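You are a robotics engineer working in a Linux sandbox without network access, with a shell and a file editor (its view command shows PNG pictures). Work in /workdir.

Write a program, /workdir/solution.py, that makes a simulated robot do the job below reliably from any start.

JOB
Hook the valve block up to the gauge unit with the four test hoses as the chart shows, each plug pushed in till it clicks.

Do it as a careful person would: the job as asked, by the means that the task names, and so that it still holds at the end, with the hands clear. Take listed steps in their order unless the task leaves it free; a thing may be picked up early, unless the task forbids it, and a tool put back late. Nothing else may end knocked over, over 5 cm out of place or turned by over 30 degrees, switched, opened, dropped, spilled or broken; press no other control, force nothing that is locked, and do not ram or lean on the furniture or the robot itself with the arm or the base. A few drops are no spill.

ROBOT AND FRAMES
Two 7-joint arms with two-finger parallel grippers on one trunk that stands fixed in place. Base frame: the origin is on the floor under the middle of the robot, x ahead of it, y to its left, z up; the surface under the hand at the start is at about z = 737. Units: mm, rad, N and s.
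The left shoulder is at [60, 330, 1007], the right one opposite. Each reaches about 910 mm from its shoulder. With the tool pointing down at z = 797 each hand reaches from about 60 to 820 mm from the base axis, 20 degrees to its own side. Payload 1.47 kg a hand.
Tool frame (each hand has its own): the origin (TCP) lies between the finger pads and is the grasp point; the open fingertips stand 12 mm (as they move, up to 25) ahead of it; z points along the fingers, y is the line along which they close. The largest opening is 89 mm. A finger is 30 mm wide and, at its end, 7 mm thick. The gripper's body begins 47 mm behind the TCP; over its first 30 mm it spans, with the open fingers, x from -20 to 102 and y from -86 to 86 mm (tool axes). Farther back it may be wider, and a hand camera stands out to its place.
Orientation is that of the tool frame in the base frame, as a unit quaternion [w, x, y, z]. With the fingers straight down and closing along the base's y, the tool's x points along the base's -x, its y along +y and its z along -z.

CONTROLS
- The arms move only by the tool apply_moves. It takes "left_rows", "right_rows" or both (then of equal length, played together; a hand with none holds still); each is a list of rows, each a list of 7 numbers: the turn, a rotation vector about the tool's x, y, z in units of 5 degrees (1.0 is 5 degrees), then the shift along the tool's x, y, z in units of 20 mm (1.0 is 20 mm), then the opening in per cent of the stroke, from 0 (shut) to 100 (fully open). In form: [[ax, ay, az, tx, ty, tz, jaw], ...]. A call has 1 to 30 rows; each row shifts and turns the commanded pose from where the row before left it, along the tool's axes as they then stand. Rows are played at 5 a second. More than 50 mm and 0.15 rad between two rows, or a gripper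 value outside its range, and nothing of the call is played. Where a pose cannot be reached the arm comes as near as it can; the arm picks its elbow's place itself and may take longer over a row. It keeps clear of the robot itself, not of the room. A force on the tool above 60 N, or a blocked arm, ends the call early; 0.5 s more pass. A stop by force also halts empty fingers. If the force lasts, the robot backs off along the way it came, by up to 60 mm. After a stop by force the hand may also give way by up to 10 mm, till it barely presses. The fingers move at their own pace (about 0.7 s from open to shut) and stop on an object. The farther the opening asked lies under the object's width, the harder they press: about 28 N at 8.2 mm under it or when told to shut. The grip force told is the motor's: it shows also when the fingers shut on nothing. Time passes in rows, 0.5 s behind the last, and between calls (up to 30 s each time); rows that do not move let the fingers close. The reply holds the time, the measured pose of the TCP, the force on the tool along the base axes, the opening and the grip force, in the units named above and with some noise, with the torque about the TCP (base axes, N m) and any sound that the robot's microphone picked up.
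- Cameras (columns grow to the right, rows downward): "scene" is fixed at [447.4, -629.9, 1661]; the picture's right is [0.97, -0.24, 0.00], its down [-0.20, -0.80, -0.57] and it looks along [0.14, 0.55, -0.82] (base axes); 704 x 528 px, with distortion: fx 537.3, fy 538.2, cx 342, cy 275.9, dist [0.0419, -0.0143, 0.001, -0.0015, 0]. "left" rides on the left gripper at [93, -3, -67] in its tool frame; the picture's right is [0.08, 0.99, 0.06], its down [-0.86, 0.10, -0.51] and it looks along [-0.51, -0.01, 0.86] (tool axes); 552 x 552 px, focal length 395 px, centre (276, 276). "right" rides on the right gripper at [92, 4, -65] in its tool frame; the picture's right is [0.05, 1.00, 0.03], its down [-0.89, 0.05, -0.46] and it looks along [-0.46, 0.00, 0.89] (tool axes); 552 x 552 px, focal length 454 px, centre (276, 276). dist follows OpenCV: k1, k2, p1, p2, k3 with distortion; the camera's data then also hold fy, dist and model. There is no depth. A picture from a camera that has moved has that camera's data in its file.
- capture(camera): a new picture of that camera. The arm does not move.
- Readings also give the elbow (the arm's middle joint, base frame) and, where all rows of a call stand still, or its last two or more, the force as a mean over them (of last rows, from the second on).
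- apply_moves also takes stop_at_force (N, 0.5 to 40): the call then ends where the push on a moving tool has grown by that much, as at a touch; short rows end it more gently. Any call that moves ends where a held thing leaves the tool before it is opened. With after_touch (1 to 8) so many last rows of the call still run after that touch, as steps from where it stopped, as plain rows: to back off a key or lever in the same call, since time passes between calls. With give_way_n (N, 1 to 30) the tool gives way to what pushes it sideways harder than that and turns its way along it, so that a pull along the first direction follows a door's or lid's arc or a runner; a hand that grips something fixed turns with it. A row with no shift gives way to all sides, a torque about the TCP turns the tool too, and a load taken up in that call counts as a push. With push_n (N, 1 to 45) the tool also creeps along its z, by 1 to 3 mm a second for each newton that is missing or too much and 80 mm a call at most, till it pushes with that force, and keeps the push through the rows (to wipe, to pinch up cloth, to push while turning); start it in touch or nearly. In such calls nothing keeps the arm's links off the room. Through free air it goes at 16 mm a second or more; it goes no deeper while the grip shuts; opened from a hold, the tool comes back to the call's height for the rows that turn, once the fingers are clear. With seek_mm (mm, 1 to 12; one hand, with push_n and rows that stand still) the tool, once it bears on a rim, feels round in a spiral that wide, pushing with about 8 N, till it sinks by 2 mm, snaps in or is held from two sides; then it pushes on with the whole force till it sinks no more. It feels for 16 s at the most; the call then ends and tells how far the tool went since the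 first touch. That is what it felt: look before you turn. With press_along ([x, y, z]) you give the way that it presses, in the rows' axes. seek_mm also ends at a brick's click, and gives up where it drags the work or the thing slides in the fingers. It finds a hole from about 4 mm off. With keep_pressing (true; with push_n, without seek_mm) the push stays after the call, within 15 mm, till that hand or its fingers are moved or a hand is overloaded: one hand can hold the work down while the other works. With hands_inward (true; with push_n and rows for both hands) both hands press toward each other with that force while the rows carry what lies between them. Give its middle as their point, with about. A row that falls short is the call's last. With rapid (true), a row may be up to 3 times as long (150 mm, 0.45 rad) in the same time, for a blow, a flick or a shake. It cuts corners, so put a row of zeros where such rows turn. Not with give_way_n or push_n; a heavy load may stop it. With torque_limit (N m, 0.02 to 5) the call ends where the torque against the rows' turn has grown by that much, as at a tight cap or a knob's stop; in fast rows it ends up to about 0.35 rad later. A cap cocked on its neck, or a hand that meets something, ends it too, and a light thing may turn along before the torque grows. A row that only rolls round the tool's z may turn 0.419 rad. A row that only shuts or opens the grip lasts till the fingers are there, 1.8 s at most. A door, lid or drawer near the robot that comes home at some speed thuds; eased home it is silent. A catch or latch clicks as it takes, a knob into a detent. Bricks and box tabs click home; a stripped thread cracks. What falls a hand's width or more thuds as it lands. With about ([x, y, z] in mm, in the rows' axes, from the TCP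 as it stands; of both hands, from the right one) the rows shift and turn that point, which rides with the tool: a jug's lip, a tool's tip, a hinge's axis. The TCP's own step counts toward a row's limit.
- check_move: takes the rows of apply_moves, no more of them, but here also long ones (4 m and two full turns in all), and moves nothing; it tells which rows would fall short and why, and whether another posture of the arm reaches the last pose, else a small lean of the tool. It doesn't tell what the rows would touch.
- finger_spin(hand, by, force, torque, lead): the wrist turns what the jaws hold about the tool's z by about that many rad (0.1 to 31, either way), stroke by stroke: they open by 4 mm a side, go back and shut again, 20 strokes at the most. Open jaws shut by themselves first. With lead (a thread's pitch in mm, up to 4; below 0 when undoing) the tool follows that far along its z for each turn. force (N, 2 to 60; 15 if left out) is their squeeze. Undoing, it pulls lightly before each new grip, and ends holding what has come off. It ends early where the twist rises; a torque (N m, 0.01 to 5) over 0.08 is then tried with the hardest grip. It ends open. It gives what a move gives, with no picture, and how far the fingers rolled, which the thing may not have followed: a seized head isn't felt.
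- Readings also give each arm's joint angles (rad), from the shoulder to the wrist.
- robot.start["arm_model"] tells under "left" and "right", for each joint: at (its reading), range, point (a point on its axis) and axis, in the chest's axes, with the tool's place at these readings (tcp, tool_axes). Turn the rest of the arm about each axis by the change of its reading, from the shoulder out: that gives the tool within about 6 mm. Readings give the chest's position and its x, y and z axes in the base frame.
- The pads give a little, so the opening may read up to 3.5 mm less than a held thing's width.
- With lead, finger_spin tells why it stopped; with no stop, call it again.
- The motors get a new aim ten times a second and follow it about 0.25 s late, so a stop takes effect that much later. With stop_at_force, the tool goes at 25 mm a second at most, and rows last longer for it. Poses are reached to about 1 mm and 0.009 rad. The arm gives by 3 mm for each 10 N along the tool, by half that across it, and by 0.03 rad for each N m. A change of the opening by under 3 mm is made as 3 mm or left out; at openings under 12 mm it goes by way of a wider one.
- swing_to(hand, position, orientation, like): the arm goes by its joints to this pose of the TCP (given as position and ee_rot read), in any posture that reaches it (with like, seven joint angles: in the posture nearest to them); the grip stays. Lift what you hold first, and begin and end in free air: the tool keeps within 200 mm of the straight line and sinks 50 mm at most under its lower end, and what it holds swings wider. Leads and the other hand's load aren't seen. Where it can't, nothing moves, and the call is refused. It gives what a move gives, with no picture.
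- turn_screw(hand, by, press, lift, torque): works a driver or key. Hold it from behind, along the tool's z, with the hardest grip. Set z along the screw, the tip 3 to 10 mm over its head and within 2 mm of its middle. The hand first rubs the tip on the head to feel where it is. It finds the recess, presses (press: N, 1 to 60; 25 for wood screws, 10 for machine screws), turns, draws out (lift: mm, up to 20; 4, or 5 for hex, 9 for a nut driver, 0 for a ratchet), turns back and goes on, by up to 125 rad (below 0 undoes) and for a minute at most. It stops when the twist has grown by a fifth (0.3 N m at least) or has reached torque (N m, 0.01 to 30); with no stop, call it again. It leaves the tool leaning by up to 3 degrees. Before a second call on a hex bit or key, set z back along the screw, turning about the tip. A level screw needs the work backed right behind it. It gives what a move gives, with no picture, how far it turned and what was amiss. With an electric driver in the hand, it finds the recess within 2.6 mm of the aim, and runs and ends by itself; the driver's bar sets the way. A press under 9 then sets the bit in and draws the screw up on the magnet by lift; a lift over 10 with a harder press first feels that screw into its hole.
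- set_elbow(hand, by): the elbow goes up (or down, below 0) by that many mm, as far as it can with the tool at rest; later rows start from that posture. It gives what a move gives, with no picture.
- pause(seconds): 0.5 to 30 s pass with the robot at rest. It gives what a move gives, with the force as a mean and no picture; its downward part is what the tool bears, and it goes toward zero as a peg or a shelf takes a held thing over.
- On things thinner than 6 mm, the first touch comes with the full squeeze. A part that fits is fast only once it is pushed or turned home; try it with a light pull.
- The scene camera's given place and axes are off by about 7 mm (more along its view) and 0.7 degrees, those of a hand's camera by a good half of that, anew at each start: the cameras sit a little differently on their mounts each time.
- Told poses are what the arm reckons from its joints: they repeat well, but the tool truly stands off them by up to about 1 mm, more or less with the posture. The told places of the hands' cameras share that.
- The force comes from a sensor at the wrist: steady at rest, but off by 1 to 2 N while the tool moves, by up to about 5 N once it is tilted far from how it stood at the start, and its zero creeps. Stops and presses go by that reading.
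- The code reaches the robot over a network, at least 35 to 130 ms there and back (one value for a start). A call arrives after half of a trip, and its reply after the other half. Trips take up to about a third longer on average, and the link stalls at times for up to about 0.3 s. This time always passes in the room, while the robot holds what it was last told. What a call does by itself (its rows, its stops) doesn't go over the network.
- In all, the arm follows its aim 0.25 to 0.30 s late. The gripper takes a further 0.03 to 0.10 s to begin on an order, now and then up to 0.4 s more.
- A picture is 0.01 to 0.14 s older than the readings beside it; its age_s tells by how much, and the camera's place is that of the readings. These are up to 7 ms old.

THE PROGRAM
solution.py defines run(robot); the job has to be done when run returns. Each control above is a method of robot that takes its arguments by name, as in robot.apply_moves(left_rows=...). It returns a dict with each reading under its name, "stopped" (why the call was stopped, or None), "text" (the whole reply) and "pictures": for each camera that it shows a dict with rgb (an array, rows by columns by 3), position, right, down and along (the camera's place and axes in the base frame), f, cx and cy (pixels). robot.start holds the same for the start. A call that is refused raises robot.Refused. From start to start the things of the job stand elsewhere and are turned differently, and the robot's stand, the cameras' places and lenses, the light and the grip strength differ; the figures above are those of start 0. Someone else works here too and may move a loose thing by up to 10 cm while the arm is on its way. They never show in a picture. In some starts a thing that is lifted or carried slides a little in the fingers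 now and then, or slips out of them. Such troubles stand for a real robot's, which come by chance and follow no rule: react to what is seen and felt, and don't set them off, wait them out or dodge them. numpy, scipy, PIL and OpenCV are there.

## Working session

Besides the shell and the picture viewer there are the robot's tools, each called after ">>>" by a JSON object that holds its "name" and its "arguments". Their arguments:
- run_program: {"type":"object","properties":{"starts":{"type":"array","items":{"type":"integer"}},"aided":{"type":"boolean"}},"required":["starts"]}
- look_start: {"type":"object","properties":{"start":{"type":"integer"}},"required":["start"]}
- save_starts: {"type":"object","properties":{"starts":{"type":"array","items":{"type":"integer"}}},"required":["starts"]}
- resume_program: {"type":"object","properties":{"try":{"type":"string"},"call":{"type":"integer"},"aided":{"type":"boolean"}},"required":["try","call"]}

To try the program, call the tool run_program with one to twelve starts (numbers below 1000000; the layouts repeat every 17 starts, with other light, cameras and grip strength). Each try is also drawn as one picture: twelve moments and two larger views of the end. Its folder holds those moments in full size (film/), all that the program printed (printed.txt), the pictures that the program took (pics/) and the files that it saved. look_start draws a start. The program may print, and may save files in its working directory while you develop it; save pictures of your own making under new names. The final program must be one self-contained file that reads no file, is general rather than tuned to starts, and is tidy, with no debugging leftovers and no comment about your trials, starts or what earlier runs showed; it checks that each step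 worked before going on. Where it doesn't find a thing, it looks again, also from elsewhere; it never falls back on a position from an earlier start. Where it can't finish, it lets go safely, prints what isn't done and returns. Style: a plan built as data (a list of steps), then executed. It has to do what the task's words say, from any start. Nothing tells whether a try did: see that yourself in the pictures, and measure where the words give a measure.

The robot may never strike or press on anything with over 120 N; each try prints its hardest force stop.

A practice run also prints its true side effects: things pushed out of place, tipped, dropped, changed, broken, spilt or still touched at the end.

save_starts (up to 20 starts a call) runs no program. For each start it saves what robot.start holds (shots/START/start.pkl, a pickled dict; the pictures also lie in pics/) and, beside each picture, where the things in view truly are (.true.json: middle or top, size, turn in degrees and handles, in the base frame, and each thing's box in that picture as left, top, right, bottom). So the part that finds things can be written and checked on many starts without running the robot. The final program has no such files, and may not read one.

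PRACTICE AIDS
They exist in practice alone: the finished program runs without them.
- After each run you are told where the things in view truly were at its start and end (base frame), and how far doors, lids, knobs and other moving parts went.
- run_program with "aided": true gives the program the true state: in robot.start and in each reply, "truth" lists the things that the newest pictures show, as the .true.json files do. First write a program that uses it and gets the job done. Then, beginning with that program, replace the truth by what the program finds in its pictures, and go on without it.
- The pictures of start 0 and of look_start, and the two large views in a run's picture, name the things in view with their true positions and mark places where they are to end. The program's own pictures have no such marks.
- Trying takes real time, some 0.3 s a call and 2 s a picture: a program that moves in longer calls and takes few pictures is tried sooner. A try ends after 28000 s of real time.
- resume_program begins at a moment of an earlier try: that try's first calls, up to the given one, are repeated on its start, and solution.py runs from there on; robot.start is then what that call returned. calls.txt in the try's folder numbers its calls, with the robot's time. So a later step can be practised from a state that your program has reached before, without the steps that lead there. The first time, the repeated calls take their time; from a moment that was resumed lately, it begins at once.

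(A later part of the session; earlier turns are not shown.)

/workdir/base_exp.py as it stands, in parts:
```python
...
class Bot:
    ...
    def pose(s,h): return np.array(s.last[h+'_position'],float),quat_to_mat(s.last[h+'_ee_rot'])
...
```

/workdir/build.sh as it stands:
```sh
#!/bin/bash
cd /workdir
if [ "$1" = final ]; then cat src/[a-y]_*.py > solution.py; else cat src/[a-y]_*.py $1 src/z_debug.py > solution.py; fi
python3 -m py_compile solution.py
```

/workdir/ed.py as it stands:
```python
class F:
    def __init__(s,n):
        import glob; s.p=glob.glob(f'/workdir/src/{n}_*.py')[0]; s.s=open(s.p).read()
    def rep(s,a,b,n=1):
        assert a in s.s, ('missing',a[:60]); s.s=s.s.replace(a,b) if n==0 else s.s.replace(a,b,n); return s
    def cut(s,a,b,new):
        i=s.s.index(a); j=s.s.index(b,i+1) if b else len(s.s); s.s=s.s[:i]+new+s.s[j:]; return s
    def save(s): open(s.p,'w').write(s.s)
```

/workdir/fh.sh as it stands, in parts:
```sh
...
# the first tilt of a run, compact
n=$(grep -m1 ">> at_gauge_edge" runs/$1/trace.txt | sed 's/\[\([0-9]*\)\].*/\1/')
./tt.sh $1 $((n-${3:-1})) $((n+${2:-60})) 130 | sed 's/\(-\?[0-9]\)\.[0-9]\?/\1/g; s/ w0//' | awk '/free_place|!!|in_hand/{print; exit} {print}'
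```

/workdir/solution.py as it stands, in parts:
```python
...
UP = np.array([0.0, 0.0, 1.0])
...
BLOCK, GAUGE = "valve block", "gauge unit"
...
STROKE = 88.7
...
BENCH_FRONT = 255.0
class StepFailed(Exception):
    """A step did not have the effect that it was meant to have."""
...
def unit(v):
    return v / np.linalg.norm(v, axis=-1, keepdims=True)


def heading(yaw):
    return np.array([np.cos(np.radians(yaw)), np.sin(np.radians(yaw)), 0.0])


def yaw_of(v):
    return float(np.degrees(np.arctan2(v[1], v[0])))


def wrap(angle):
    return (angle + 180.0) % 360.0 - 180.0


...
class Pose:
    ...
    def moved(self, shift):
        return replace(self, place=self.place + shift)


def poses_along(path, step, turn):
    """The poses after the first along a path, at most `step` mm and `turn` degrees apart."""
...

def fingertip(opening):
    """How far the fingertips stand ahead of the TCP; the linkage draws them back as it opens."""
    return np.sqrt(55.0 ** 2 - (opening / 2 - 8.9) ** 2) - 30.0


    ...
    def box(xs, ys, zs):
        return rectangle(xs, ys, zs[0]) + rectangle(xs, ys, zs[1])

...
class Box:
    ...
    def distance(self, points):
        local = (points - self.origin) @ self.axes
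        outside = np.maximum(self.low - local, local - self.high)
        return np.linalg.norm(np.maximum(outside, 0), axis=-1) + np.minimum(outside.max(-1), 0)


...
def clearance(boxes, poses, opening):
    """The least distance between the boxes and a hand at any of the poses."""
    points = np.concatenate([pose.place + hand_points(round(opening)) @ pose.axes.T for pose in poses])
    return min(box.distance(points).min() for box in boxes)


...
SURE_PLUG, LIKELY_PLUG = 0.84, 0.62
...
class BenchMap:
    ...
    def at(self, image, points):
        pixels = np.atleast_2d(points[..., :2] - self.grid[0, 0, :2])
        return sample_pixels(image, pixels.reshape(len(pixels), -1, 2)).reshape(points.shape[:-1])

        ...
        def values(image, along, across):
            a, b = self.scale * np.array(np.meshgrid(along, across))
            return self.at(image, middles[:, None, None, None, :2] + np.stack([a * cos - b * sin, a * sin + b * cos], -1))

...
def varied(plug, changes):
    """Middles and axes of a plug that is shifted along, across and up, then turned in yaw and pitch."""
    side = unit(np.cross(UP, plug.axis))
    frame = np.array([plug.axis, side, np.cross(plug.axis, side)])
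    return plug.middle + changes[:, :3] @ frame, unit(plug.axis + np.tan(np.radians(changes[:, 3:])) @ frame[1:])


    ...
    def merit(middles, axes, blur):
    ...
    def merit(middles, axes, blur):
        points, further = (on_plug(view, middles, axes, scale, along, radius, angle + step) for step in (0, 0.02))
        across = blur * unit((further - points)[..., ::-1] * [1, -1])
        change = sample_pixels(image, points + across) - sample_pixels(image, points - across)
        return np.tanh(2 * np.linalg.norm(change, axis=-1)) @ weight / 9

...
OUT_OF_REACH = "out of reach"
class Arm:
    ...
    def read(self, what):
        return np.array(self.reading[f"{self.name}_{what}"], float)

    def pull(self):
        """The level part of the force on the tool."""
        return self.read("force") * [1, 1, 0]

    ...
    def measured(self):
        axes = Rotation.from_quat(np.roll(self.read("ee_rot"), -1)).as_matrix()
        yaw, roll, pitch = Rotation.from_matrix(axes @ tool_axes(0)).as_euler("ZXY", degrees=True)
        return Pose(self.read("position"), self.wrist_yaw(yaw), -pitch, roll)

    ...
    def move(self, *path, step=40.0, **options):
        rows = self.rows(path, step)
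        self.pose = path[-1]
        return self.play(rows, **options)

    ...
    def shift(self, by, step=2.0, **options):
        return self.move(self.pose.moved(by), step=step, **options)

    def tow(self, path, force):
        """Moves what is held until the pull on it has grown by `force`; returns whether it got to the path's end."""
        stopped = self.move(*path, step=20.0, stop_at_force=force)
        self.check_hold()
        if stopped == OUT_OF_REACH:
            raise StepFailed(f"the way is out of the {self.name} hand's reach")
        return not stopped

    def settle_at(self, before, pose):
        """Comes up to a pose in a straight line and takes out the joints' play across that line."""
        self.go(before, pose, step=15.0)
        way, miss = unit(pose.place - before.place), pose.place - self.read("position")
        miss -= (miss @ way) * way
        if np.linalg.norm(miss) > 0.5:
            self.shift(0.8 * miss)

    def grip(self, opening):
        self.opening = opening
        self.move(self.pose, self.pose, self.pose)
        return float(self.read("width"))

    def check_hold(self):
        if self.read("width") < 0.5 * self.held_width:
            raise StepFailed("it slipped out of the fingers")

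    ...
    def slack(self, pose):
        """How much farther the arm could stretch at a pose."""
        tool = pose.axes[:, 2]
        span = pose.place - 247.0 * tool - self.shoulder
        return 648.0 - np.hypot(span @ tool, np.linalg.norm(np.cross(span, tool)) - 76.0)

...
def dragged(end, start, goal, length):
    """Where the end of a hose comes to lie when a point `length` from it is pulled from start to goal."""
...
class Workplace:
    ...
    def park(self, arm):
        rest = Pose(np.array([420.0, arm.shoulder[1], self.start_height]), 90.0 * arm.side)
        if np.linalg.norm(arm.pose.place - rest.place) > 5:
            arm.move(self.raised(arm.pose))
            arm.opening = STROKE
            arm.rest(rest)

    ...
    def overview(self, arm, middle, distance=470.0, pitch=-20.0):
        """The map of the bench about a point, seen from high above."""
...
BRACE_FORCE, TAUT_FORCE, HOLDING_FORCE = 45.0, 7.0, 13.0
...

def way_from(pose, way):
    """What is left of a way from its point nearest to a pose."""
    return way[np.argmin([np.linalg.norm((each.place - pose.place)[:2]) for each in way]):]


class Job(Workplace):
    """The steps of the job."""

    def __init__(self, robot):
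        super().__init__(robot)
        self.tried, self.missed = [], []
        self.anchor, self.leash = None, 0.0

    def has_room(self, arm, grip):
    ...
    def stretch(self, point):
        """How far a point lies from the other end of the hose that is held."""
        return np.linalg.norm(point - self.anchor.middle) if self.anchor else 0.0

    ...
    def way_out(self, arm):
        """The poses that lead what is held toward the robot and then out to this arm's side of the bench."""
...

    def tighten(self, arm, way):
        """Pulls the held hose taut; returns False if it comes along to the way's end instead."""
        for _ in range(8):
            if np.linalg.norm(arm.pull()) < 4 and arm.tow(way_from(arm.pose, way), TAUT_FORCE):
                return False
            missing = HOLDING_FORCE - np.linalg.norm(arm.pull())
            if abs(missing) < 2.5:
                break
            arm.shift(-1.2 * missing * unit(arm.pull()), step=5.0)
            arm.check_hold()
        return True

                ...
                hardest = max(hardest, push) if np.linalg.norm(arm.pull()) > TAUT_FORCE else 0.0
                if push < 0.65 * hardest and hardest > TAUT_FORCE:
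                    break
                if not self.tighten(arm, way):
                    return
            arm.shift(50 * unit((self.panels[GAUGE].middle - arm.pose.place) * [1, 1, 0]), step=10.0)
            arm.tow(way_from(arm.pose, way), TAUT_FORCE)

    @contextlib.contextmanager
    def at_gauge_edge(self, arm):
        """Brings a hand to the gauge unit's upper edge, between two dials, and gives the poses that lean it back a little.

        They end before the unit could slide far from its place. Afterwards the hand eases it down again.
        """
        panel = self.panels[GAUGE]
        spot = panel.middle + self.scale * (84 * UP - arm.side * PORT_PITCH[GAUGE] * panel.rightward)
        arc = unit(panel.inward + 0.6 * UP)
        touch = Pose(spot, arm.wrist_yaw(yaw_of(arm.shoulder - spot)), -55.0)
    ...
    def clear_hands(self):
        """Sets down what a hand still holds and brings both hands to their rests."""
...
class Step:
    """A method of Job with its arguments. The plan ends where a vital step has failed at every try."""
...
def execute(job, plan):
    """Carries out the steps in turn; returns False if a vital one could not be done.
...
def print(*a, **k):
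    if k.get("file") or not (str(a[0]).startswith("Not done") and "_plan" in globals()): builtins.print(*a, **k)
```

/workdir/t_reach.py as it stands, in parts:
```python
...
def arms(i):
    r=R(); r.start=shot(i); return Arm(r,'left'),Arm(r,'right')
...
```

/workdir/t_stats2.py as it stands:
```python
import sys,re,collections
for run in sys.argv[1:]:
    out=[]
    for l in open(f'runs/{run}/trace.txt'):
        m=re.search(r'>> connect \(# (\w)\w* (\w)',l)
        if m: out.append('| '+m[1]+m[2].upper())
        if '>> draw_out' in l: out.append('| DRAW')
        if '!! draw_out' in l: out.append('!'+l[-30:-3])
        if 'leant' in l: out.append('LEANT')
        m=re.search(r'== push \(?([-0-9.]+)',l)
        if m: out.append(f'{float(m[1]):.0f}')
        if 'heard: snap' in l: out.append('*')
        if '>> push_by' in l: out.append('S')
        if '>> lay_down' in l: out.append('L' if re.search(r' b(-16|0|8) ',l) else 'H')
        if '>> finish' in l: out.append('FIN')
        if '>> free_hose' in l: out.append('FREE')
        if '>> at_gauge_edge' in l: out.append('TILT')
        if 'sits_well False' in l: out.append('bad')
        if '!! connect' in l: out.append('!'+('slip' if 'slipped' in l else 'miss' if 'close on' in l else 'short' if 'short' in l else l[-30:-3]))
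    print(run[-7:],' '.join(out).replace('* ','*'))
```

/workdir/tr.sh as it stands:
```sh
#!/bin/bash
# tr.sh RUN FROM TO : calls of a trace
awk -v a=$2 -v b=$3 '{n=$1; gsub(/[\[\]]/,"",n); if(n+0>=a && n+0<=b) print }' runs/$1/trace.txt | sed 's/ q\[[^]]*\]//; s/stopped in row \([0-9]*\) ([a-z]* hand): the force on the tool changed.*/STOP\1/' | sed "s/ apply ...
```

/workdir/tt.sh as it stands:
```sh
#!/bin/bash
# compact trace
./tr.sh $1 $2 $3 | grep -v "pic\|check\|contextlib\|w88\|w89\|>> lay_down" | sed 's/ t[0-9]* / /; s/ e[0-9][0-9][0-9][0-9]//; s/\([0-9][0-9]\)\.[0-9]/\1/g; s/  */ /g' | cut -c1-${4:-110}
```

```bash
cd /workdir && cat > e19.py <<'EOF'
from ed import F
f = F('i')
f.cut('def way_from(pose, way):', 'class Job(Workplace):', '')
f.cut('''    def tighten(self, arm, way):''', '''    @contextlib.contextmanager
    def at_gauge_edge''', '''    def toward_gauge(self, arm):
        return unit((self.panels[GAUGE].middle - arm.pose.place) * [1, 1, 0])

    def tighten(self, arm, way):
        """Pulls the held hose taut; returns False if it comes along to the way's end instead."""
        for _ in range(8):
            if arm.pull() @ self.toward_gauge(arm) < 4 and arm.tow(way_from(arm.pose, way), TAUT_FORCE):
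                return False
            missing = HOLDING_FORCE - np.linalg.norm(arm.pull())
            if abs(missing) < 2.5:
                return True
            arm.shift(-1.2 * max(missing, -HOLDING_FORCE) * self.toward_gauge(arm), step=5.0)
            arm.check_hold()
        raise StepFailed("the hose neither comes free nor stays taut")

    def free_hose(self, arm):
        """Draws a caught hose toward the robot. If it sticks, the other hand tilts the gauge unit off it.

        The taut hose keeps the unit's foot from sliding away. The unit leans far enough once it takes much less push.
        A hose that has risen with it drops out when slackened.
        """
        way = self.way_out(arm)
        if not way or arm.tow(way, TAUT_FORCE):
            return
        way, hardest = [pose.moved((self.bench + 50 - pose.place[2]) * UP) for pose in way], 0.0
        with self.at_gauge_edge(arm.other) as tilts:
            for tilt in tilts:
                arm.other.move(tilt, step=3.0)
                push = np.linalg.norm(arm.other.pull())
                hardest = max(hardest, push) if np.linalg.norm(arm.pull()) > TAUT_FORCE else 0.0
                if push < 0.65 * hardest and hardest > TAUT_FORCE:
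                    break
                if not self.tighten(arm, way):
                    return
            arm.tow([arm.pose.moved(50 * self.toward_gauge(arm))], 2 * HOLDING_FORCE)
            arm.tow(way_from(arm.pose, way), TAUT_FORCE)

''')
f.save()
f = F('d')
f.rep('''def fingertip(opening):''', '''def way_from(pose, way):
    """What is left of a way from its pose nearest to a given one."""
    gaps = [np.linalg.norm(each.place - pose.place) + np.abs(each.angles - pose.angles).sum() for each in way]
    return way[np.argmin(gaps):]


def fingertip(opening):''')
f.save()
f = F('f')
f.cut('''    def tow(self, path, force):''', '''    def settle_at''', '''    def tow(self, path, force):
        """Moves what is held until the pull on it has grown by `force`; returns whether it got to the path's end.

        After a tug that has let go again it goes on.
        """
        way, zero = poses_along([self.pose, *path], 19.0, 7.5), self.read("force")
        for _ in range(3):
            stopped = self.move(*way, step=20.0, stop_at_force=force)
            self.check_hold()
            if stopped == OUT_OF_REACH:
                raise StepFailed(f"the way is out of the {self.name} hand's reach")
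            if not stopped or np.linalg.norm(self.read("force") - zero) > 2.0:
                break
            way = way_from(self.pose, way)
        return not stopped

''')
f.save()
EOF
python3 e19.py; ./build.sh; python3 -m pyflakes solution.py 2>/dev/null | head
```

```text
(no output)
```

>>> {"name": "run_program", "arguments": {"starts": [51,68,85,64,31,133,118,69], "aided": true}}

```text
start 51: the program ran to its end; ended at 789 s after 475 calls; force stops 0; side effects: none; picture: runs/036_start51/film.png
truly, at the start (base frame, mm): red gauge hose middle [630.0, -188.0, 740.0]; red hose plug middle [569.0, 47.0, 744.0], turned 142.0 degrees; red hose plug middle [659.0, -445.0, 744.0], turned 119.0 degrees; green gauge hose middle [449.0, -131.0, 741.0]; green hose plug middle [503.0, 133.0, 744.0], turned 73.0 degrees; green hose plug middle [443.0, -400.0, 744.0], turned 69.0 degrees; white gauge hose middle [681.0, -119.0, 740.0]; white hose plug middle [623.0, 147.0, 744.0], turned 120.0 degrees; white hose plug middle [697.0, -390.0, 744.0], turned 72.0 degrees; blue gauge hose middle [439.0, -49.0, 740.0]; blue hose plug middle [381.0, 210.0, 744.0], turned 81.0 degrees; blue hose plug middle [526.0, -296.0, 744.0], turned 136.0 degrees
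truly, at the end (base frame, mm): red gauge hose middle [601.0, -54.0, 752.0]; red hose plug middle [686.0, 128.0, 781.0], turned 94.0 degrees; red hose plug middle [697.0, -208.0, 781.0], turned 113.0 degrees; green gauge hose middle [597.0, -118.0, 753.0]; green hose plug middle [689.0, 78.0, 781.0], turned 42.0 degrees; green hose plug middle [715.0, -282.0, 782.0], turned -74.0 degrees; white gauge hose middle [609.0, -73.0, 751.0]; white hose plug middle [693.0, 27.0, 781.0], turned -80.0 degrees; white hose plug middle [681.0, -133.0, 781.0], turned -77.0 degrees; blue gauge hose middle [605.0, -195.0, 754.0]; blue hose plug middle [697.0, -24.0, 782.0], turned 90.0 degrees; blue hose plug middle [731.0, -356.0, 781.0], turned 103.0 degrees; bag sealer time dial middle [674.0, -636.0, 930.0], turned to 120.0 degrees (shut 0.0, open 120.0)
truly, parts that move: bag sealer time dial turns from 0 (shut) to 120 (open) degrees: 120 at the start, 120 to 120 on the way, 120 at the end
connect('green', 'gauge unit', 2): the way is out of the right hand's reach
All eight plugs have clicked into the ports that the chart shows.
real 1217s cpu 38s

start 68: the program ran to its end; ended at 759 s after 447 calls; force stops 0; side effects: none; picture: runs/036_start68/film.png
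truly, at the start (base frame, mm): red gauge hose middle [629.0, -187.0, 740.0]; red hose plug middle [569.0, 49.0, 744.0], turned 141.0 degrees; red hose plug middle [658.0, -445.0, 744.0], turned 120.0 degrees; green gauge hose middle [450.0, -130.0, 741.0]; green hose plug middle [503.0, 132.0, 744.0], turned 75.0 degrees; green hose plug middle [440.0, -393.0, 744.0], turned 61.0 degrees; white gauge hose middle [681.0, -119.0, 740.0]; white hose plug middle [623.0, 147.0, 744.0], turned 119.0 degrees; white hose plug middle [698.0, -390.0, 744.0], turned 73.0 degrees; blue gauge hose middle [437.0, -49.0, 740.0]; blue hose plug middle [381.0, 208.0, 744.0], turned 85.0 degrees; blue hose plug middle [526.0, -291.0, 744.0], turned 139.0 degrees
truly, at the end (base frame, mm): red gauge hose middle [587.0, -70.0, 751.0]; red hose plug middle [685.0, 128.0, 781.0], turned -66.0 degrees; red hose plug middle [694.0, -207.0, 781.0], turned -176.0 degrees; green gauge hose middle [595.0, -123.0, 757.0]; green hose plug middle [688.0, 78.0, 781.0], turned 41.0 degrees; green hose plug middle [710.0, -282.0, 782.0], turned 92.0 degrees; white gauge hose middle [578.0, -50.0, 751.0]; white hose plug middle [692.0, 27.0, 781.0], turned 29.0 degrees; white hose plug middle [679.0, -133.0, 781.0], turned -155.0 degrees; blue gauge hose middle [608.0, -177.0, 759.0]; blue hose plug middle [696.0, -24.0, 782.0], turned 112.0 degrees; blue hose plug middle [725.0, -357.0, 781.0], turned 101.0 degrees; gauge unit middle [759.0, -233.0, 813.0], turned -79.0 degrees
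connect('red', 'gauge unit', 1): it slipped out of the fingers
connect('green', 'gauge unit', 2): the way is out of the right hand's reach
All eight plugs have clicked into the ports that the chart shows.
real 1159s cpu 37s

start 85: the program ran to its end; ended at 724 s after 441 calls; force stops 0; side effects: none; picture: runs/036_start85/film.png
truly, at the start (base frame, mm): red gauge hose middle [629.0, -187.0, 740.0]; red hose plug middle [569.0, 45.0, 744.0], turned 141.0 degrees; red hose plug middle [659.0, -443.0, 744.0], turned 120.0 degrees; green gauge hose middle [454.0, -129.0, 741.0]; green hose plug middle [503.0, 132.0, 744.0], turned 76.0 degrees; green hose plug middle [438.0, -382.0, 744.0], turned 46.0 degrees; white gauge hose middle [681.0, -119.0, 740.0]; white hose plug middle [622.0, 146.0, 744.0], turned 120.0 degrees; white hose plug middle [697.0, -388.0, 744.0], turned 67.0 degrees; blue gauge hose middle [435.0, -50.0, 740.0]; blue hose plug middle [386.0, 198.0, 744.0], turned 60.0 degrees; blue hose plug middle [525.0, -286.0, 744.0], turned 138.0 degrees; gauge unit middle [760.0, -233.0, 813.0], turned -79.0 degrees
truly, at the end (base frame, mm): red gauge hose middle [589.0, -66.0, 755.0]; red hose plug middle [685.0, 128.0, 781.0], turned 40.0 degrees; red hose plug middle [695.0, -207.0, 781.0], turned 100.0 degrees; green gauge hose middle [608.0, -137.0, 769.0]; green hose plug middle [689.0, 77.0, 781.0], turned 59.0 degrees; green hose plug middle [710.0, -282.0, 782.0], turned 5.0 degrees; white gauge hose middle [583.0, -30.0, 754.0]; white hose plug middle [693.0, 27.0, 781.0], turned 92.0 degrees; white hose plug middle [679.0, -133.0, 781.0], turned 106.0 degrees; blue gauge hose middle [629.0, -162.0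, 771.0]; blue hose plug middle [697.0, -24.0, 782.0], turned 100.0 degrees; blue hose plug middle [725.0, -356.0, 781.0], turned 100.0 degrees; bag sealer time dial middle [674.0, -636.0, 930.0], turned to 120.0 degrees (shut 0.0, open 120.0); gauge unit middle [759.0, -233.0, 813.0], turned -79.0 degrees
truly, parts that move: bag sealer time dial turns from 0 (shut) to 120 (open) degrees: 120 at the start, 120 to 120 on the way, 120 at the end
connect('red', 'gauge unit', 1): the fingers did not close on it
All eight plugs have clicked into the ports that the chart shows.
real 1133s cpu 42s

start 64: the program ran to its end; ended at 804 s after 449 calls; force stops 0; side effects: none; picture: runs/036_start64/film.png
truly, at the start (base frame, mm): red gauge hose middle [650.0, -126.0, 746.0]; red hose plug middle [594.0, 131.0, 749.0], turned 174.0 degrees; red hose plug middle [702.0, -366.0, 749.0], turned -76.0 degrees; green gauge hose middle [412.0, 13.0, 744.0]; green hose plug middle [405.0, 262.0, 749.0], turned -13.0 degrees; green hose plug middle [421.0, -238.0, 748.0], turned 136.0 degrees; white gauge hose middle [618.0, -26.0, 745.0]; white hose plug middle [677.0, 228.0, 748.0], turned 67.0 degrees; white hose plug middle [641.0, -273.0, 748.0], turned 46.0 degrees; blue gauge hose middle [483.0, -1.0, 744.0]; blue hose plug middle [460.0, 252.0, 748.0], turned 123.0 degrees; blue hose plug middle [538.0, -256.0, 748.0], turned 109.0 degrees
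truly, at the end (base frame, mm): red gauge hose middle [598.0, -34.0, 761.0]; red hose plug middle [672.0, 174.0, 781.0], turned 92.0 degrees; red hose plug middle [688.0, -140.0, 781.0], turned 76.0 degrees; green gauge hose middle [568.0, -55.0, 760.0]; green hose plug middle [675.0, 130.0, 781.0], turned -82.0 degrees; green hose plug middle [690.0, -207.0, 781.0], turned 20.0 degrees; white gauge hose middle [601.0, -58.0, 758.0]; white hose plug middle [678.0, 85.0, 781.0], turned 127.0 degrees; white hose plug middle [687.0, -72.0, 781.0], turned 92.0 degrees; blue gauge hose middle [581.0, -92.0, 756.0]; blue hose plug middle [681.0, 40.0, 781.0], turned -72.0 degrees; blue hose plug middle [692.0, -275.0, 781.0], turned 91.0 degrees
All eight plugs have clicked into the ports that the chart shows.
real 1332s cpu 40s

start 31: the program ran to its end; ended at 759 s after 484 calls; force stops 0; side effects: none; picture: runs/036_start31/film.png
truly, at the start (base frame, mm): red gauge hose middle [585.0, -4.0, 736.0]; red hose plug middle [661.0, 253.0, 740.0], turned 57.0 degrees; red hose plug middle [595.0, -243.0, 740.0], turned -77.0 degrees; green gauge hose middle [500.0, -51.0, 735.0]; green hose plug middle [520.0, 196.0, 740.0], turned 113.0 degrees; green hose plug middle [484.0, -308.0, 740.0], turned 67.0 degrees; white gauge hose middle [688.0, -122.0, 735.0]; white hose plug middle [644.0, 153.0, 740.0], turned 100.0 degrees; white hose plug middle [724.0, -397.0, 743.0], turned 148.0 degrees; blue gauge hose middle [557.0, -90.0, 735.0]; blue hose plug middle [558.0, 179.0, 740.0], turned 96.0 degrees; blue hose plug middle [509.0, -360.0, 740.0], turned 82.0 degrees
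truly, at the end (base frame, mm): red gauge hose middle [598.0, -2.0, 748.0]; red hose plug middle [705.0, 171.0, 777.0], turned -7.0 degrees; green gauge hose middle [585.0, -53.0, 750.0]; green hose plug middle [704.0, 120.0, 777.0], turned 41.0 degrees; white gauge hose middle [611.0, -58.0, 749.0]; white hose plug middle [703.0, 68.0, 777.0], turned 42.0 degrees; white hose plug middle [703.0, -71.0, 777.0], turned -96.0 degrees; blue gauge hose middle [599.0, -113.0, 751.0]; blue hose plug middle [700.0, 17.0, 778.0], turned -111.0 degrees
All eight plugs have clicked into the ports that the chart shows.
real 1151s cpu 46s

start 133: the program ran to its end; ended at 799 s after 481 calls; force stops 0; side effects: none; picture: runs/036_start133/film.png
truly, at the start (base frame, mm): red gauge hose middle [585.0, -5.0, 736.0]; red hose plug middle [661.0, 255.0, 740.0], turned 58.0 degrees; red hose plug middle [584.0, -261.0, 740.0], turned -97.0 degrees; green gauge hose middle [495.0, -47.0, 735.0]; green hose plug middle [511.0, 214.0, 740.0], turned 106.0 degrees; green hose plug middle [487.0, -317.0, 740.0], turned 81.0 degrees; white gauge hose middle [688.0, -122.0, 735.0]; white hose plug middle [644.0, 153.0, 740.0], turned 101.0 degrees; white hose plug middle [724.0, -398.0, 743.0], turned 149.0 degrees; blue gauge hose middle [556.0, -91.0, 735.0]; blue hose plug middle [558.0, 180.0, 740.0], turned 99.0 degrees; blue hose plug middle [508.0, -363.0, 740.0], turned 83.0 degrees; gauge unit middle [744.0, -186.0, 810.0], turned -96.0 degrees
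truly, at the end (base frame, mm): red gauge hose middle [585.0, 8.0, 748.0]; red hose plug middle [706.0, 171.0, 777.0], turned 40.0 degrees; red hose plug middle [688.0, -142.0, 777.0], turned 91.0 degrees; green gauge hose middle [571.0, -42.0, 750.0]; green hose plug middle [704.0, 120.0, 777.0], turned 56.0 degrees; white gauge hose middle [636.0, -70.0, 759.0]; white hose plug middle [703.0, 68.0, 777.0], turned -87.0 degrees; white hose plug middle [696.0, -64.0, 777.0], turned -98.0 degrees; blue gauge hose middle [593.0, -107.0, 751.0]; blue hose plug middle [701.0, 16.0, 778.0], turned 143.0 degrees; gauge unit middle [744.0, -186.0, 809.0], turned -96.0 degrees
truly, parts that move: bag sealer arm turns from -24 (shut) to 0 (open) degrees: -24 at the start, -24 to -24 on the way, -24 at the end
connect('white', 'gauge unit', 0): there is no free place for the plug
All eight plugs have clicked into the ports that the chart shows.
real 1122s cpu 45s

start 118: the program ran to its end; ended at 710 s after 444 calls; force stops 0; side effects: none; picture: runs/036_start118/film.png
truly, at the start (base frame, mm): red gauge hose middle [633.0, -91.0, 744.0]; red hose plug middle [579.0, 129.0, 748.0], turned 146.0 degrees; red hose plug middle [631.0, -357.0, 748.0], turned 89.0 degrees; green gauge hose middle [539.0, -14.0, 743.0]; green hose plug middle [548.0, 262.0, 748.0], turned 89.0 degrees; green hose plug middle [539.0, -291.0, 748.0], turned 90.0 degrees; white gauge hose middle [412.0, 38.0, 742.0]; white hose plug middle [216.0, 63.0, 660.0], turned 91.0 degrees; white hose plug middle [681.0, -16.0, 748.0], turned -104.0 degrees; blue gauge hose middle [619.0, -154.0, 744.0]; blue hose plug middle [598.0, 102.0, 752.0], turned 56.0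 degrees; blue hose plug middle [714.0, -413.0, 748.0], turned 111.0 degrees; gauge unit middle [775.0, -171.0, 814.0], turned -85.0 degrees
truly, at the end (base frame, mm): red gauge hose middle [612.0, -33.0, 758.0]; red hose plug middle [687.0, 173.0, 784.0], turned -57.0 degrees; red hose plug middle [716.0, -139.0, 784.0], turned 108.0 degrees; green gauge hose middle [588.0, -54.0, 756.0]; green hose plug middle [693.0, 123.0, 784.0], turned 57.0 degrees; green hose plug middle [722.0, -214.0, 783.0], turned -163.0 degrees; white gauge hose middle [623.0, -53.0, 763.0]; white hose plug middle [708.0, -65.0, 783.0], turned 98.0 degrees; white hose plug middle [698.0, 74.0, 784.0], turned -43.0 degrees; blue gauge hose middle [624.0, -135.0, 753.0]; blue hose plug middle [704.0, 25.0, 784.0], turned 18.0 degrees; blue hose plug middle [728.0, -288.0, 784.0], turned -82.0 degrees; bag sealer time dial middle [705.0, -590.0, 933.0], turned to 120.0 degrees (shut 0.0, open 120.0)
truly, parts that move: bag sealer time dial turns from 0 (shut) to 120 (open) degrees: 120 at the start, 120 to 120 on the way, 120 at the end; bag sealer arm turns from -24 (shut) to 0 (open) degrees: -24 at the start, -24 to -24 on the way, -24 at the end
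connect('green', 'gauge unit', 2): it slipped out of the fingers
All eight plugs have clicked into the ports that the chart shows.
real 999s cpu 41s

start 69: the program ran to its end; ended at 840 s after 488 calls; force stops 0; side effects: none; picture: runs/036_start69/film.png
truly, at the start (base frame, mm): red gauge hose middle [586.0, -240.0, 749.0]; red hose plug middle [554.0, 34.0, 753.0], turned 95.0 degrees; red hose plug middle [608.0, -516.0, 753.0], turned 95.0 degrees; green gauge hose middle [426.0, -182.0, 748.0]; green hose plug middle [416.0, 80.0, 753.0], turned 73.0 degrees; green hose plug middle [368.0, -446.0, 753.0], turned 84.0 degrees; white gauge hose middle [617.0, -106.0, 748.0]; white hose plug middle [576.0, 147.0, 753.0], turned 169.0 degrees; white hose plug middle [641.0, -374.0, 753.0], turned 107.0 degrees; blue gauge hose middle [590.0, -209.0, 750.0]; blue hose plug middle [604.0, 28.0, 753.0], turned -69.0 degrees; blue hose plug middle [509.0, -455.0, 753.0], turned 44.0 degrees; gauge unit middle [717.0, -285.0, 820.0], turned -93.0 degrees; bag sealer time dial middle [579.0, -689.0, 938.0], turned to -0.0 degrees (shut 0.0, open 120.0)
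truly, at the end (base frame, mm): red gauge hose middle [557.0, -108.0, 762.0]; red hose plug middle [683.0, 67.0, 789.0], turned 12.0 degrees; red hose plug middle [661.0, -244.0, 789.0], turned -147.0 degrees; green gauge hose middle [548.0, -150.0, 762.0]; green hose plug middle [681.0, 17.0, 789.0], turned 20.0 degrees; green hose plug middle [656.0, -319.0, 789.0], turned 130.0 degrees; white gauge hose middle [578.0, -124.0, 772.0]; white hose plug middle [679.0, -33.0, 790.0], turned -93.0 degrees; white hose plug middle [666.0, -168.0, 789.0], turned 171.0 degrees; blue gauge hose middle [554.0, -213.0, 762.0]; blue hose plug middle [676.0, -83.0, 789.0], turned 86.0 degrees; blue hose plug middle [652.0, -394.0, 790.0], turned 86.0 degrees; gauge unit middle [717.0, -285.0, 820.0], turned -93.0 degrees; bag sealer time dial middle [579.0, -689.0, 938.0], turned to -0.0 degrees (shut 0.0, open 120.0)
truly, parts that move: bag sealer time dial turns from 0 (shut) to 120 (open) degrees: -0 at the start, -0 to -0 on the way, -0 at the end
connect('red', 'valve block', 0): the fingers did not close on it
All eight plugs have clicked into the ports that the chart shows.
real 1280s cpu 41s
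```

```bash
cd /workdir && cp -r src bak/src_036; python3 t_stats2.py $(ls runs | grep 036_); for p in "51:out of the right" "133:no free place"; do s=${p%%:*}; n=$(grep -m1 "${p#*:}" runs/036_start$s/trace.txt | sed 's/\[\([0-9]*\)\].*/\1/'); ./tt.sh 036_start$s $((n-7)) $((n+2)) 200; done; grep "out of reach" runs/036_start51/trace.txt | cut -c1-330
```

```text
tart118 H | DRAW | bV *15 | rV *15 | wV L *15 | gV *15 | wG L *14 | rG *14 | gG !slip | gG *13 | bG L *13
tart133 | DRAW FREE TILT L | wV *14 | bV *13 | gV *13 | rV *13 | rG *16 | wG ! no free place for the plug | wG L L *15 | gG *14 | bG *15
start31 | DRAW FREE TILT L | wV *14 | bV *12 | gV *14 | rV *13 | wG L L L 3 *14 | rG *12 | gG 2 *15 | bG *15
start51 | DRAW FREE TILT L | rV bad L *13 | gV *13 | wV *15 | bV *15 | wG H 11 S *11 | rG 2 2 *15 | bG *19 | gG !t of the right hand's reach | gG *16
start64 | bV *15 | rV FREE TILT *13 | gV *14 | wV L *14 | wG L L *14 | rG bad L *14 | bG *13 | gG *12
start68 | DRAW FREE TILT L | rV *15 | wV *13 | bV *14 | gV *13 | wG H *14 | rG !slip | rG H *14 | bG *14 | gG !t of the right hand's reach | gG *15
start69 | DRAW FREE L | bV H H *15 | rV !miss | rV L *15 | wV L L *15 | gV *15 | wG L 3 *14 | rG *14 | gG *12 | bG *13
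start85 | DRAW FREE TILT L | rV *13 | wV *15 | bV *14 | gV *13 | wG *14 | rG !miss | rG L 3 11 S *10 | bG *14 | gG *14
[411] == examine (Plug(green [ 436 -351 745. ] ax[-73. -68. -0.] s0.92) #411)
[412] == choose_grip Grip(Pose([ 441 -346 764] [-137 9. 0. ]) w28 b0 DIRECT c0)
 413 r n17 [442 -345 786] F[-0.2 -0.2 0.2] w27
 414 r n11 [441 -346 763] F[-0.1 -0.3 0.4] w27 STOP11
 415 r n3 [442 -346 763] F[-0.4 -0.6 1.0] w14
 416 r n2 [441 -345 783] F[0.0 -0.2 -0.1] w14
[416] == take Plug(green [-4.9 0. 19] ax[-99. -0. 16.] s0.00)
 417 r n23 [618 -299 882] F[0.2 -0.7 0.4] w14 right hand out of reach approached as far as the arm can: row 22 (row 22: joint 3 7 at its end (1 is at 
[417] !! insert StepFailed("the way is out of the right hand's reach")
[417] !! connect StepFailed("the way is out of the right hand's reach")
 418 r n25 [618 -297 767] F[-0.1 -0.8 1.4] w14 STOP25
 419 r n3 [618 -298 767] F[0.0 -0.6 0.8] w28
[294] == examine (Plug(white [ 588 -364 739] ax[-100. -8. 0.] s0.93) #294)
[295] == choose_grip Grip(Pose([ 588 -364 756] [4.4 0. 0. ]) w23 b0 RELAY c49)
 296 r n21 [588 -365 778] F[-0.5 0.2 0.4] w22
 297 r n11 [588 -364 757] F[-0.4 0.1 0.5] w22 STOP11
 298 r n3 [588 -364 757] F[-0.4 0.1 0.7] w17
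 299 r n3 [588 -364 777] F[-0.2 0.1 -0.1] w17
[299] == take Plug(white [ 0.5 -0. 18] ax[100. -0. -0.] s0.00)
[299] !! free_place StepFailed('there is no free place for the plug')
[299] !! connect StepFailed('there is no free place for the plug')
 300 r n5 [588 -364 757] F[-0.2 0.2 0.5] w17 STOP5
 301 r n3 [588 -364 757] F[-0.3 0.3 0.3] w27
  417 t688 apply r n23 [618.9, -299.0, 882.7] F[0.2, -0.7, 0.4] w14.9 e1273 q[-3.  -0.3  3.1  2.  -0.   0.7 -3.1] right hand out of reach, approached as far as the arm can: row 22 (row 22: joint 3, 7 at its end (1 is at the 
```

View /workdir/runs/036_start31/film.png

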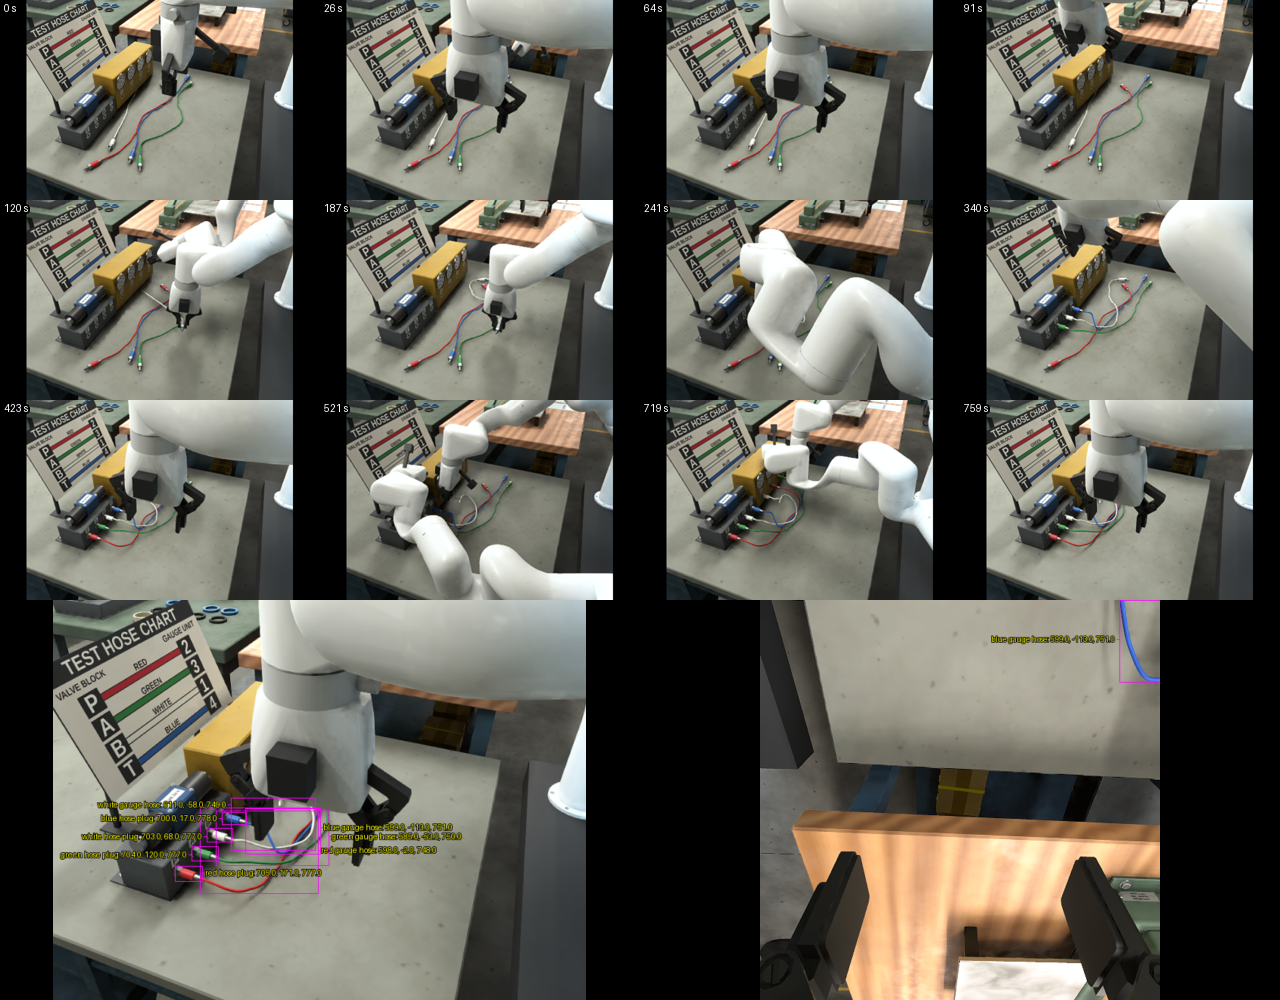

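```bash
cd /workdir && cat > e20.py <<'EOF'
from ed import F
f = F('i')
f.cut('''        places = []
        facings, inmost''', '''        for _, spot, yaw in sorted(places''', '''        facings = () if grip.on_hose else (40, 65, 90, 115, 140)
        turns = [wrap(arm.side * facing - yaw_of(plug.axis)) for facing in facings]
        turns = [turn for turn in turns if -15 < arm.side * (grip.pose.yaw + turn) < 295] or [0.0]
        inmost, places = -280 if grip.on_hose else -80, []
        for back, outward, turn in itertools.product(range(90, 391, 20), range(inmost, 201, 20), turns):
            spot = np.append(panel.middle[:2] + [-back, arm.side * outward], grip.point[2])
            if arm.side * spot[1] < -110 or (kind == BLOCK and outward > 140):
                continue
            end = dragged(plug.middle, grip.point, spot, grip.behind) if grip.on_hose else spot
            body = end + np.outer([-15, 0, 15], heading(yaw_of(plug.axis) + turn))
            cramped = (4 * max(0, 32 - overview.at(room, body).min()) + 2 * max(0, 20 - overview.at(room, spot))
                       + 2 * max(0, 100 - min(box.distance(end) for box in boxes)))
            effort = 0.15 * np.linalg.norm(spot - grip.point) + 0.2 * abs(turn)
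            unchanged = 2 * max(0, 30 - np.linalg.norm(end - plug.middle))
            folded = 0.0 if grip.on_hose else 0.6 * max(0, (plug.middle - end) @ plug.axis - 20)
            remote = 2 * max(0, BENCH_FRONT + 60 - end[0]) + max(0, -60 - arm.side * end[1])
            stretched = 1.5 * max(0, self.stretch(spot) - spare)
            places.append((cramped + effort + unchanged + folded + remote + stretched, spot, grip.pose.yaw + turn))
''')
f.rep('''            if arm.slack(pose) > 20 and clearance(boxes, [pose, pose.moved(50 * UP), pose.moved(100 * UP)], grip.opening) > 15:
''', '''            way = [pose.moved(height * UP) for height in (0, 50, 100)]
            if arm.slack(pose) > 20 and clearance(boxes, way, grip.opening) > 15:
''')
f.rep('''                    arm.move(*(arm.pose.moved(length * (panel.inward + 0.04 * UP)) for length in (stride, 2 * stride, 20)), step=45.0)
''', '''                    way = [arm.pose.moved(length * (panel.inward + 0.04 * UP)) for length in (stride, 2 * stride, 20)]
                    arm.move(*way, step=45.0)
''')
f.rep('''            if arm.opening < 28:
                arm.grip(28.0)
            self.park(arm)
''', '''            if arm.opening < 28:
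                arm.grip(28.0)
            self.park(arm)

    def go_home(self):
        """Brings the empty hands back to where they stood at the beginning."""
        self.clear_hands()
        for arm in self.arms.values():
            arm.move(arm.home)
''')
f.save()
f = F('f')
f.rep("        self.pose = self.measured()\n        self.opening = STROKE", "        self.pose = self.home = self.measured()\n        self.opening = STROKE")
f.save()
f = F('h')
f.rep("        self.start_height = min(arm.pose.place[2] for arm in self.arms.values())", "        self.rest_height = min(arm.home.place[2] for arm in self.arms.values())")
f.rep("self.start_height", "self.rest_height")
f.rep('''            if plug.score > LIKELY_PLUG and np.linalg.norm(plug.middle - guess.middle) < (130 if plug.score > SURE_PLUG else 15):
''', '''            reach = 130 if plug.score > SURE_PLUG else 15
            if plug.score > LIKELY_PLUG and np.linalg.norm(plug.middle - guess.middle) < reach:
''')
f.save()
f = F('e')
f.rep('''    trials = np.array(list(itertools.product([0], np.arange(-1.8, 1.9, 0.6), np.arange(-6, 6.1, 0.3), [0], np.arange(-24, 24.1, 0.8))))
    start = trials[np.argmax(merit(*varied(guess, trials), 1.0) - 0.002 * np.sum((trials / spread) ** 2, -1))]
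''', '''    asides, ups, pitches = np.arange(-1.8, 1.9, 0.6), np.arange(-6, 6.1, 0.3), np.arange(-24, 24.1, 0.8)
    changes = np.array(list(itertools.product([0], asides, ups, [0], pitches)))
    start = changes[np.argmax(merit(*varied(guess, changes), 1.0) - 0.002 * np.sum((changes / spread) ** 2, -1))]
''')
f.rep('''        trials = random.multivariate_normal(change, scatter, 500)
        best = trials[np.argsort(0.005 * np.sum((trials / spread) ** 2, -1) - merit(*varied(guess, trials), blur))[:40]]
''', '''        draws = random.multivariate_normal(change, scatter, 500)
        best = draws[np.argsort(0.005 * np.sum((draws / spread) ** 2, -1) - merit(*varied(guess, draws), blur))[:40]]
''')
f.save()
f = F('j')
f.rep('''INSPECTION = [Step("inspect", (GAUGE,)), Step("inspect", (BLOCK,)), Step("clear_hands")]
''', '''INSPECTION = [Step("inspect", (GAUGE,)), Step("inspect", (BLOCK,)), Step("clear_hands")]
CLOSING = [Step("go_home")]
''')
f.rep('''    for colour, kind in sorted(wanted - job.seated):''', '''    execute(job, CLOSING)
    for colour, kind in sorted(wanted - job.seated):''')
f.save()
EOF
python3 e20.py && ./build.sh final && python3 - <<'EOF'
import ast,re,collections
s=open('/workdir/solution.py').read(); t=ast.parse(s)
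names=[n.name for n in ast.walk(t) if isinstance(n,(ast.FunctionDef,ast.ClassDef))]
for n in t.body:
    if isinstance(n,ast.Assign):
        names+=[x.id for tg in n.targets for x in ast.walk(tg) if isinstance(x,ast.Name)]
print('unused:',[n for n in names if len(re.findall(r'\b'+n+r'\b',s))<2])
attrs=set(re.findall(r'self\.(\w+)',s)); print('attrs once:',[a for a in attrs if len(re.findall(r'\b'+a+r'\b',s))<2])
for fn in ast.walk(t):
    if isinstance(fn,ast.FunctionDef):
        st=collections.Counter(); ld=set()
        for x in ast.walk(fn):
            if isinstance(x,ast.Name):
                (ld.add(x.id) if isinstance(x.ctx,ast.Load) else st.update([x.id]))
        u=[v for v in list(st)+[a.arg for a in fn.args.args] if v not in ld and v not in('_','self')]
        if u: print(fn.name,u)
print(len(s.split('\n')), max(map(len,s.split('\n'))), sum(len(l)>120 for l in s.split('\n')))
print([l for l in s.split('\n') if re.search(r'\b(trial|run \d|start \d|debug|truth|open\()',l)])
EOF
tail -c 700 solution.py
```

```text
unused: ['run']
attrs once: []
1882 125 18
[]
  return False
    return True


def run(robot):
    job = Job(robot)
    wanted = set(HOSE_ENDS)
    if execute(job, SURVEY):
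        execute(job, plan_clearing(job))
        for _ in range(ROUNDS):
            if job.seated != wanted and job.time < TIME_ALLOWED:
                execute(job, plan_connections(job, BLOCK) + [Step("survey_hoses", (GAUGE,))])
                execute(job, plan_connections(job, GAUGE) + INSPECTION)
    execute(job, CLOSING)
    for colour, kind in sorted(wanted - job.seated):
        print(f"Not done: the {colour} hose is not plugged into the {kind}.")
    if job.seated == wanted:
        print("All eight plugs have clicked into the ports that the chart shows.")
```

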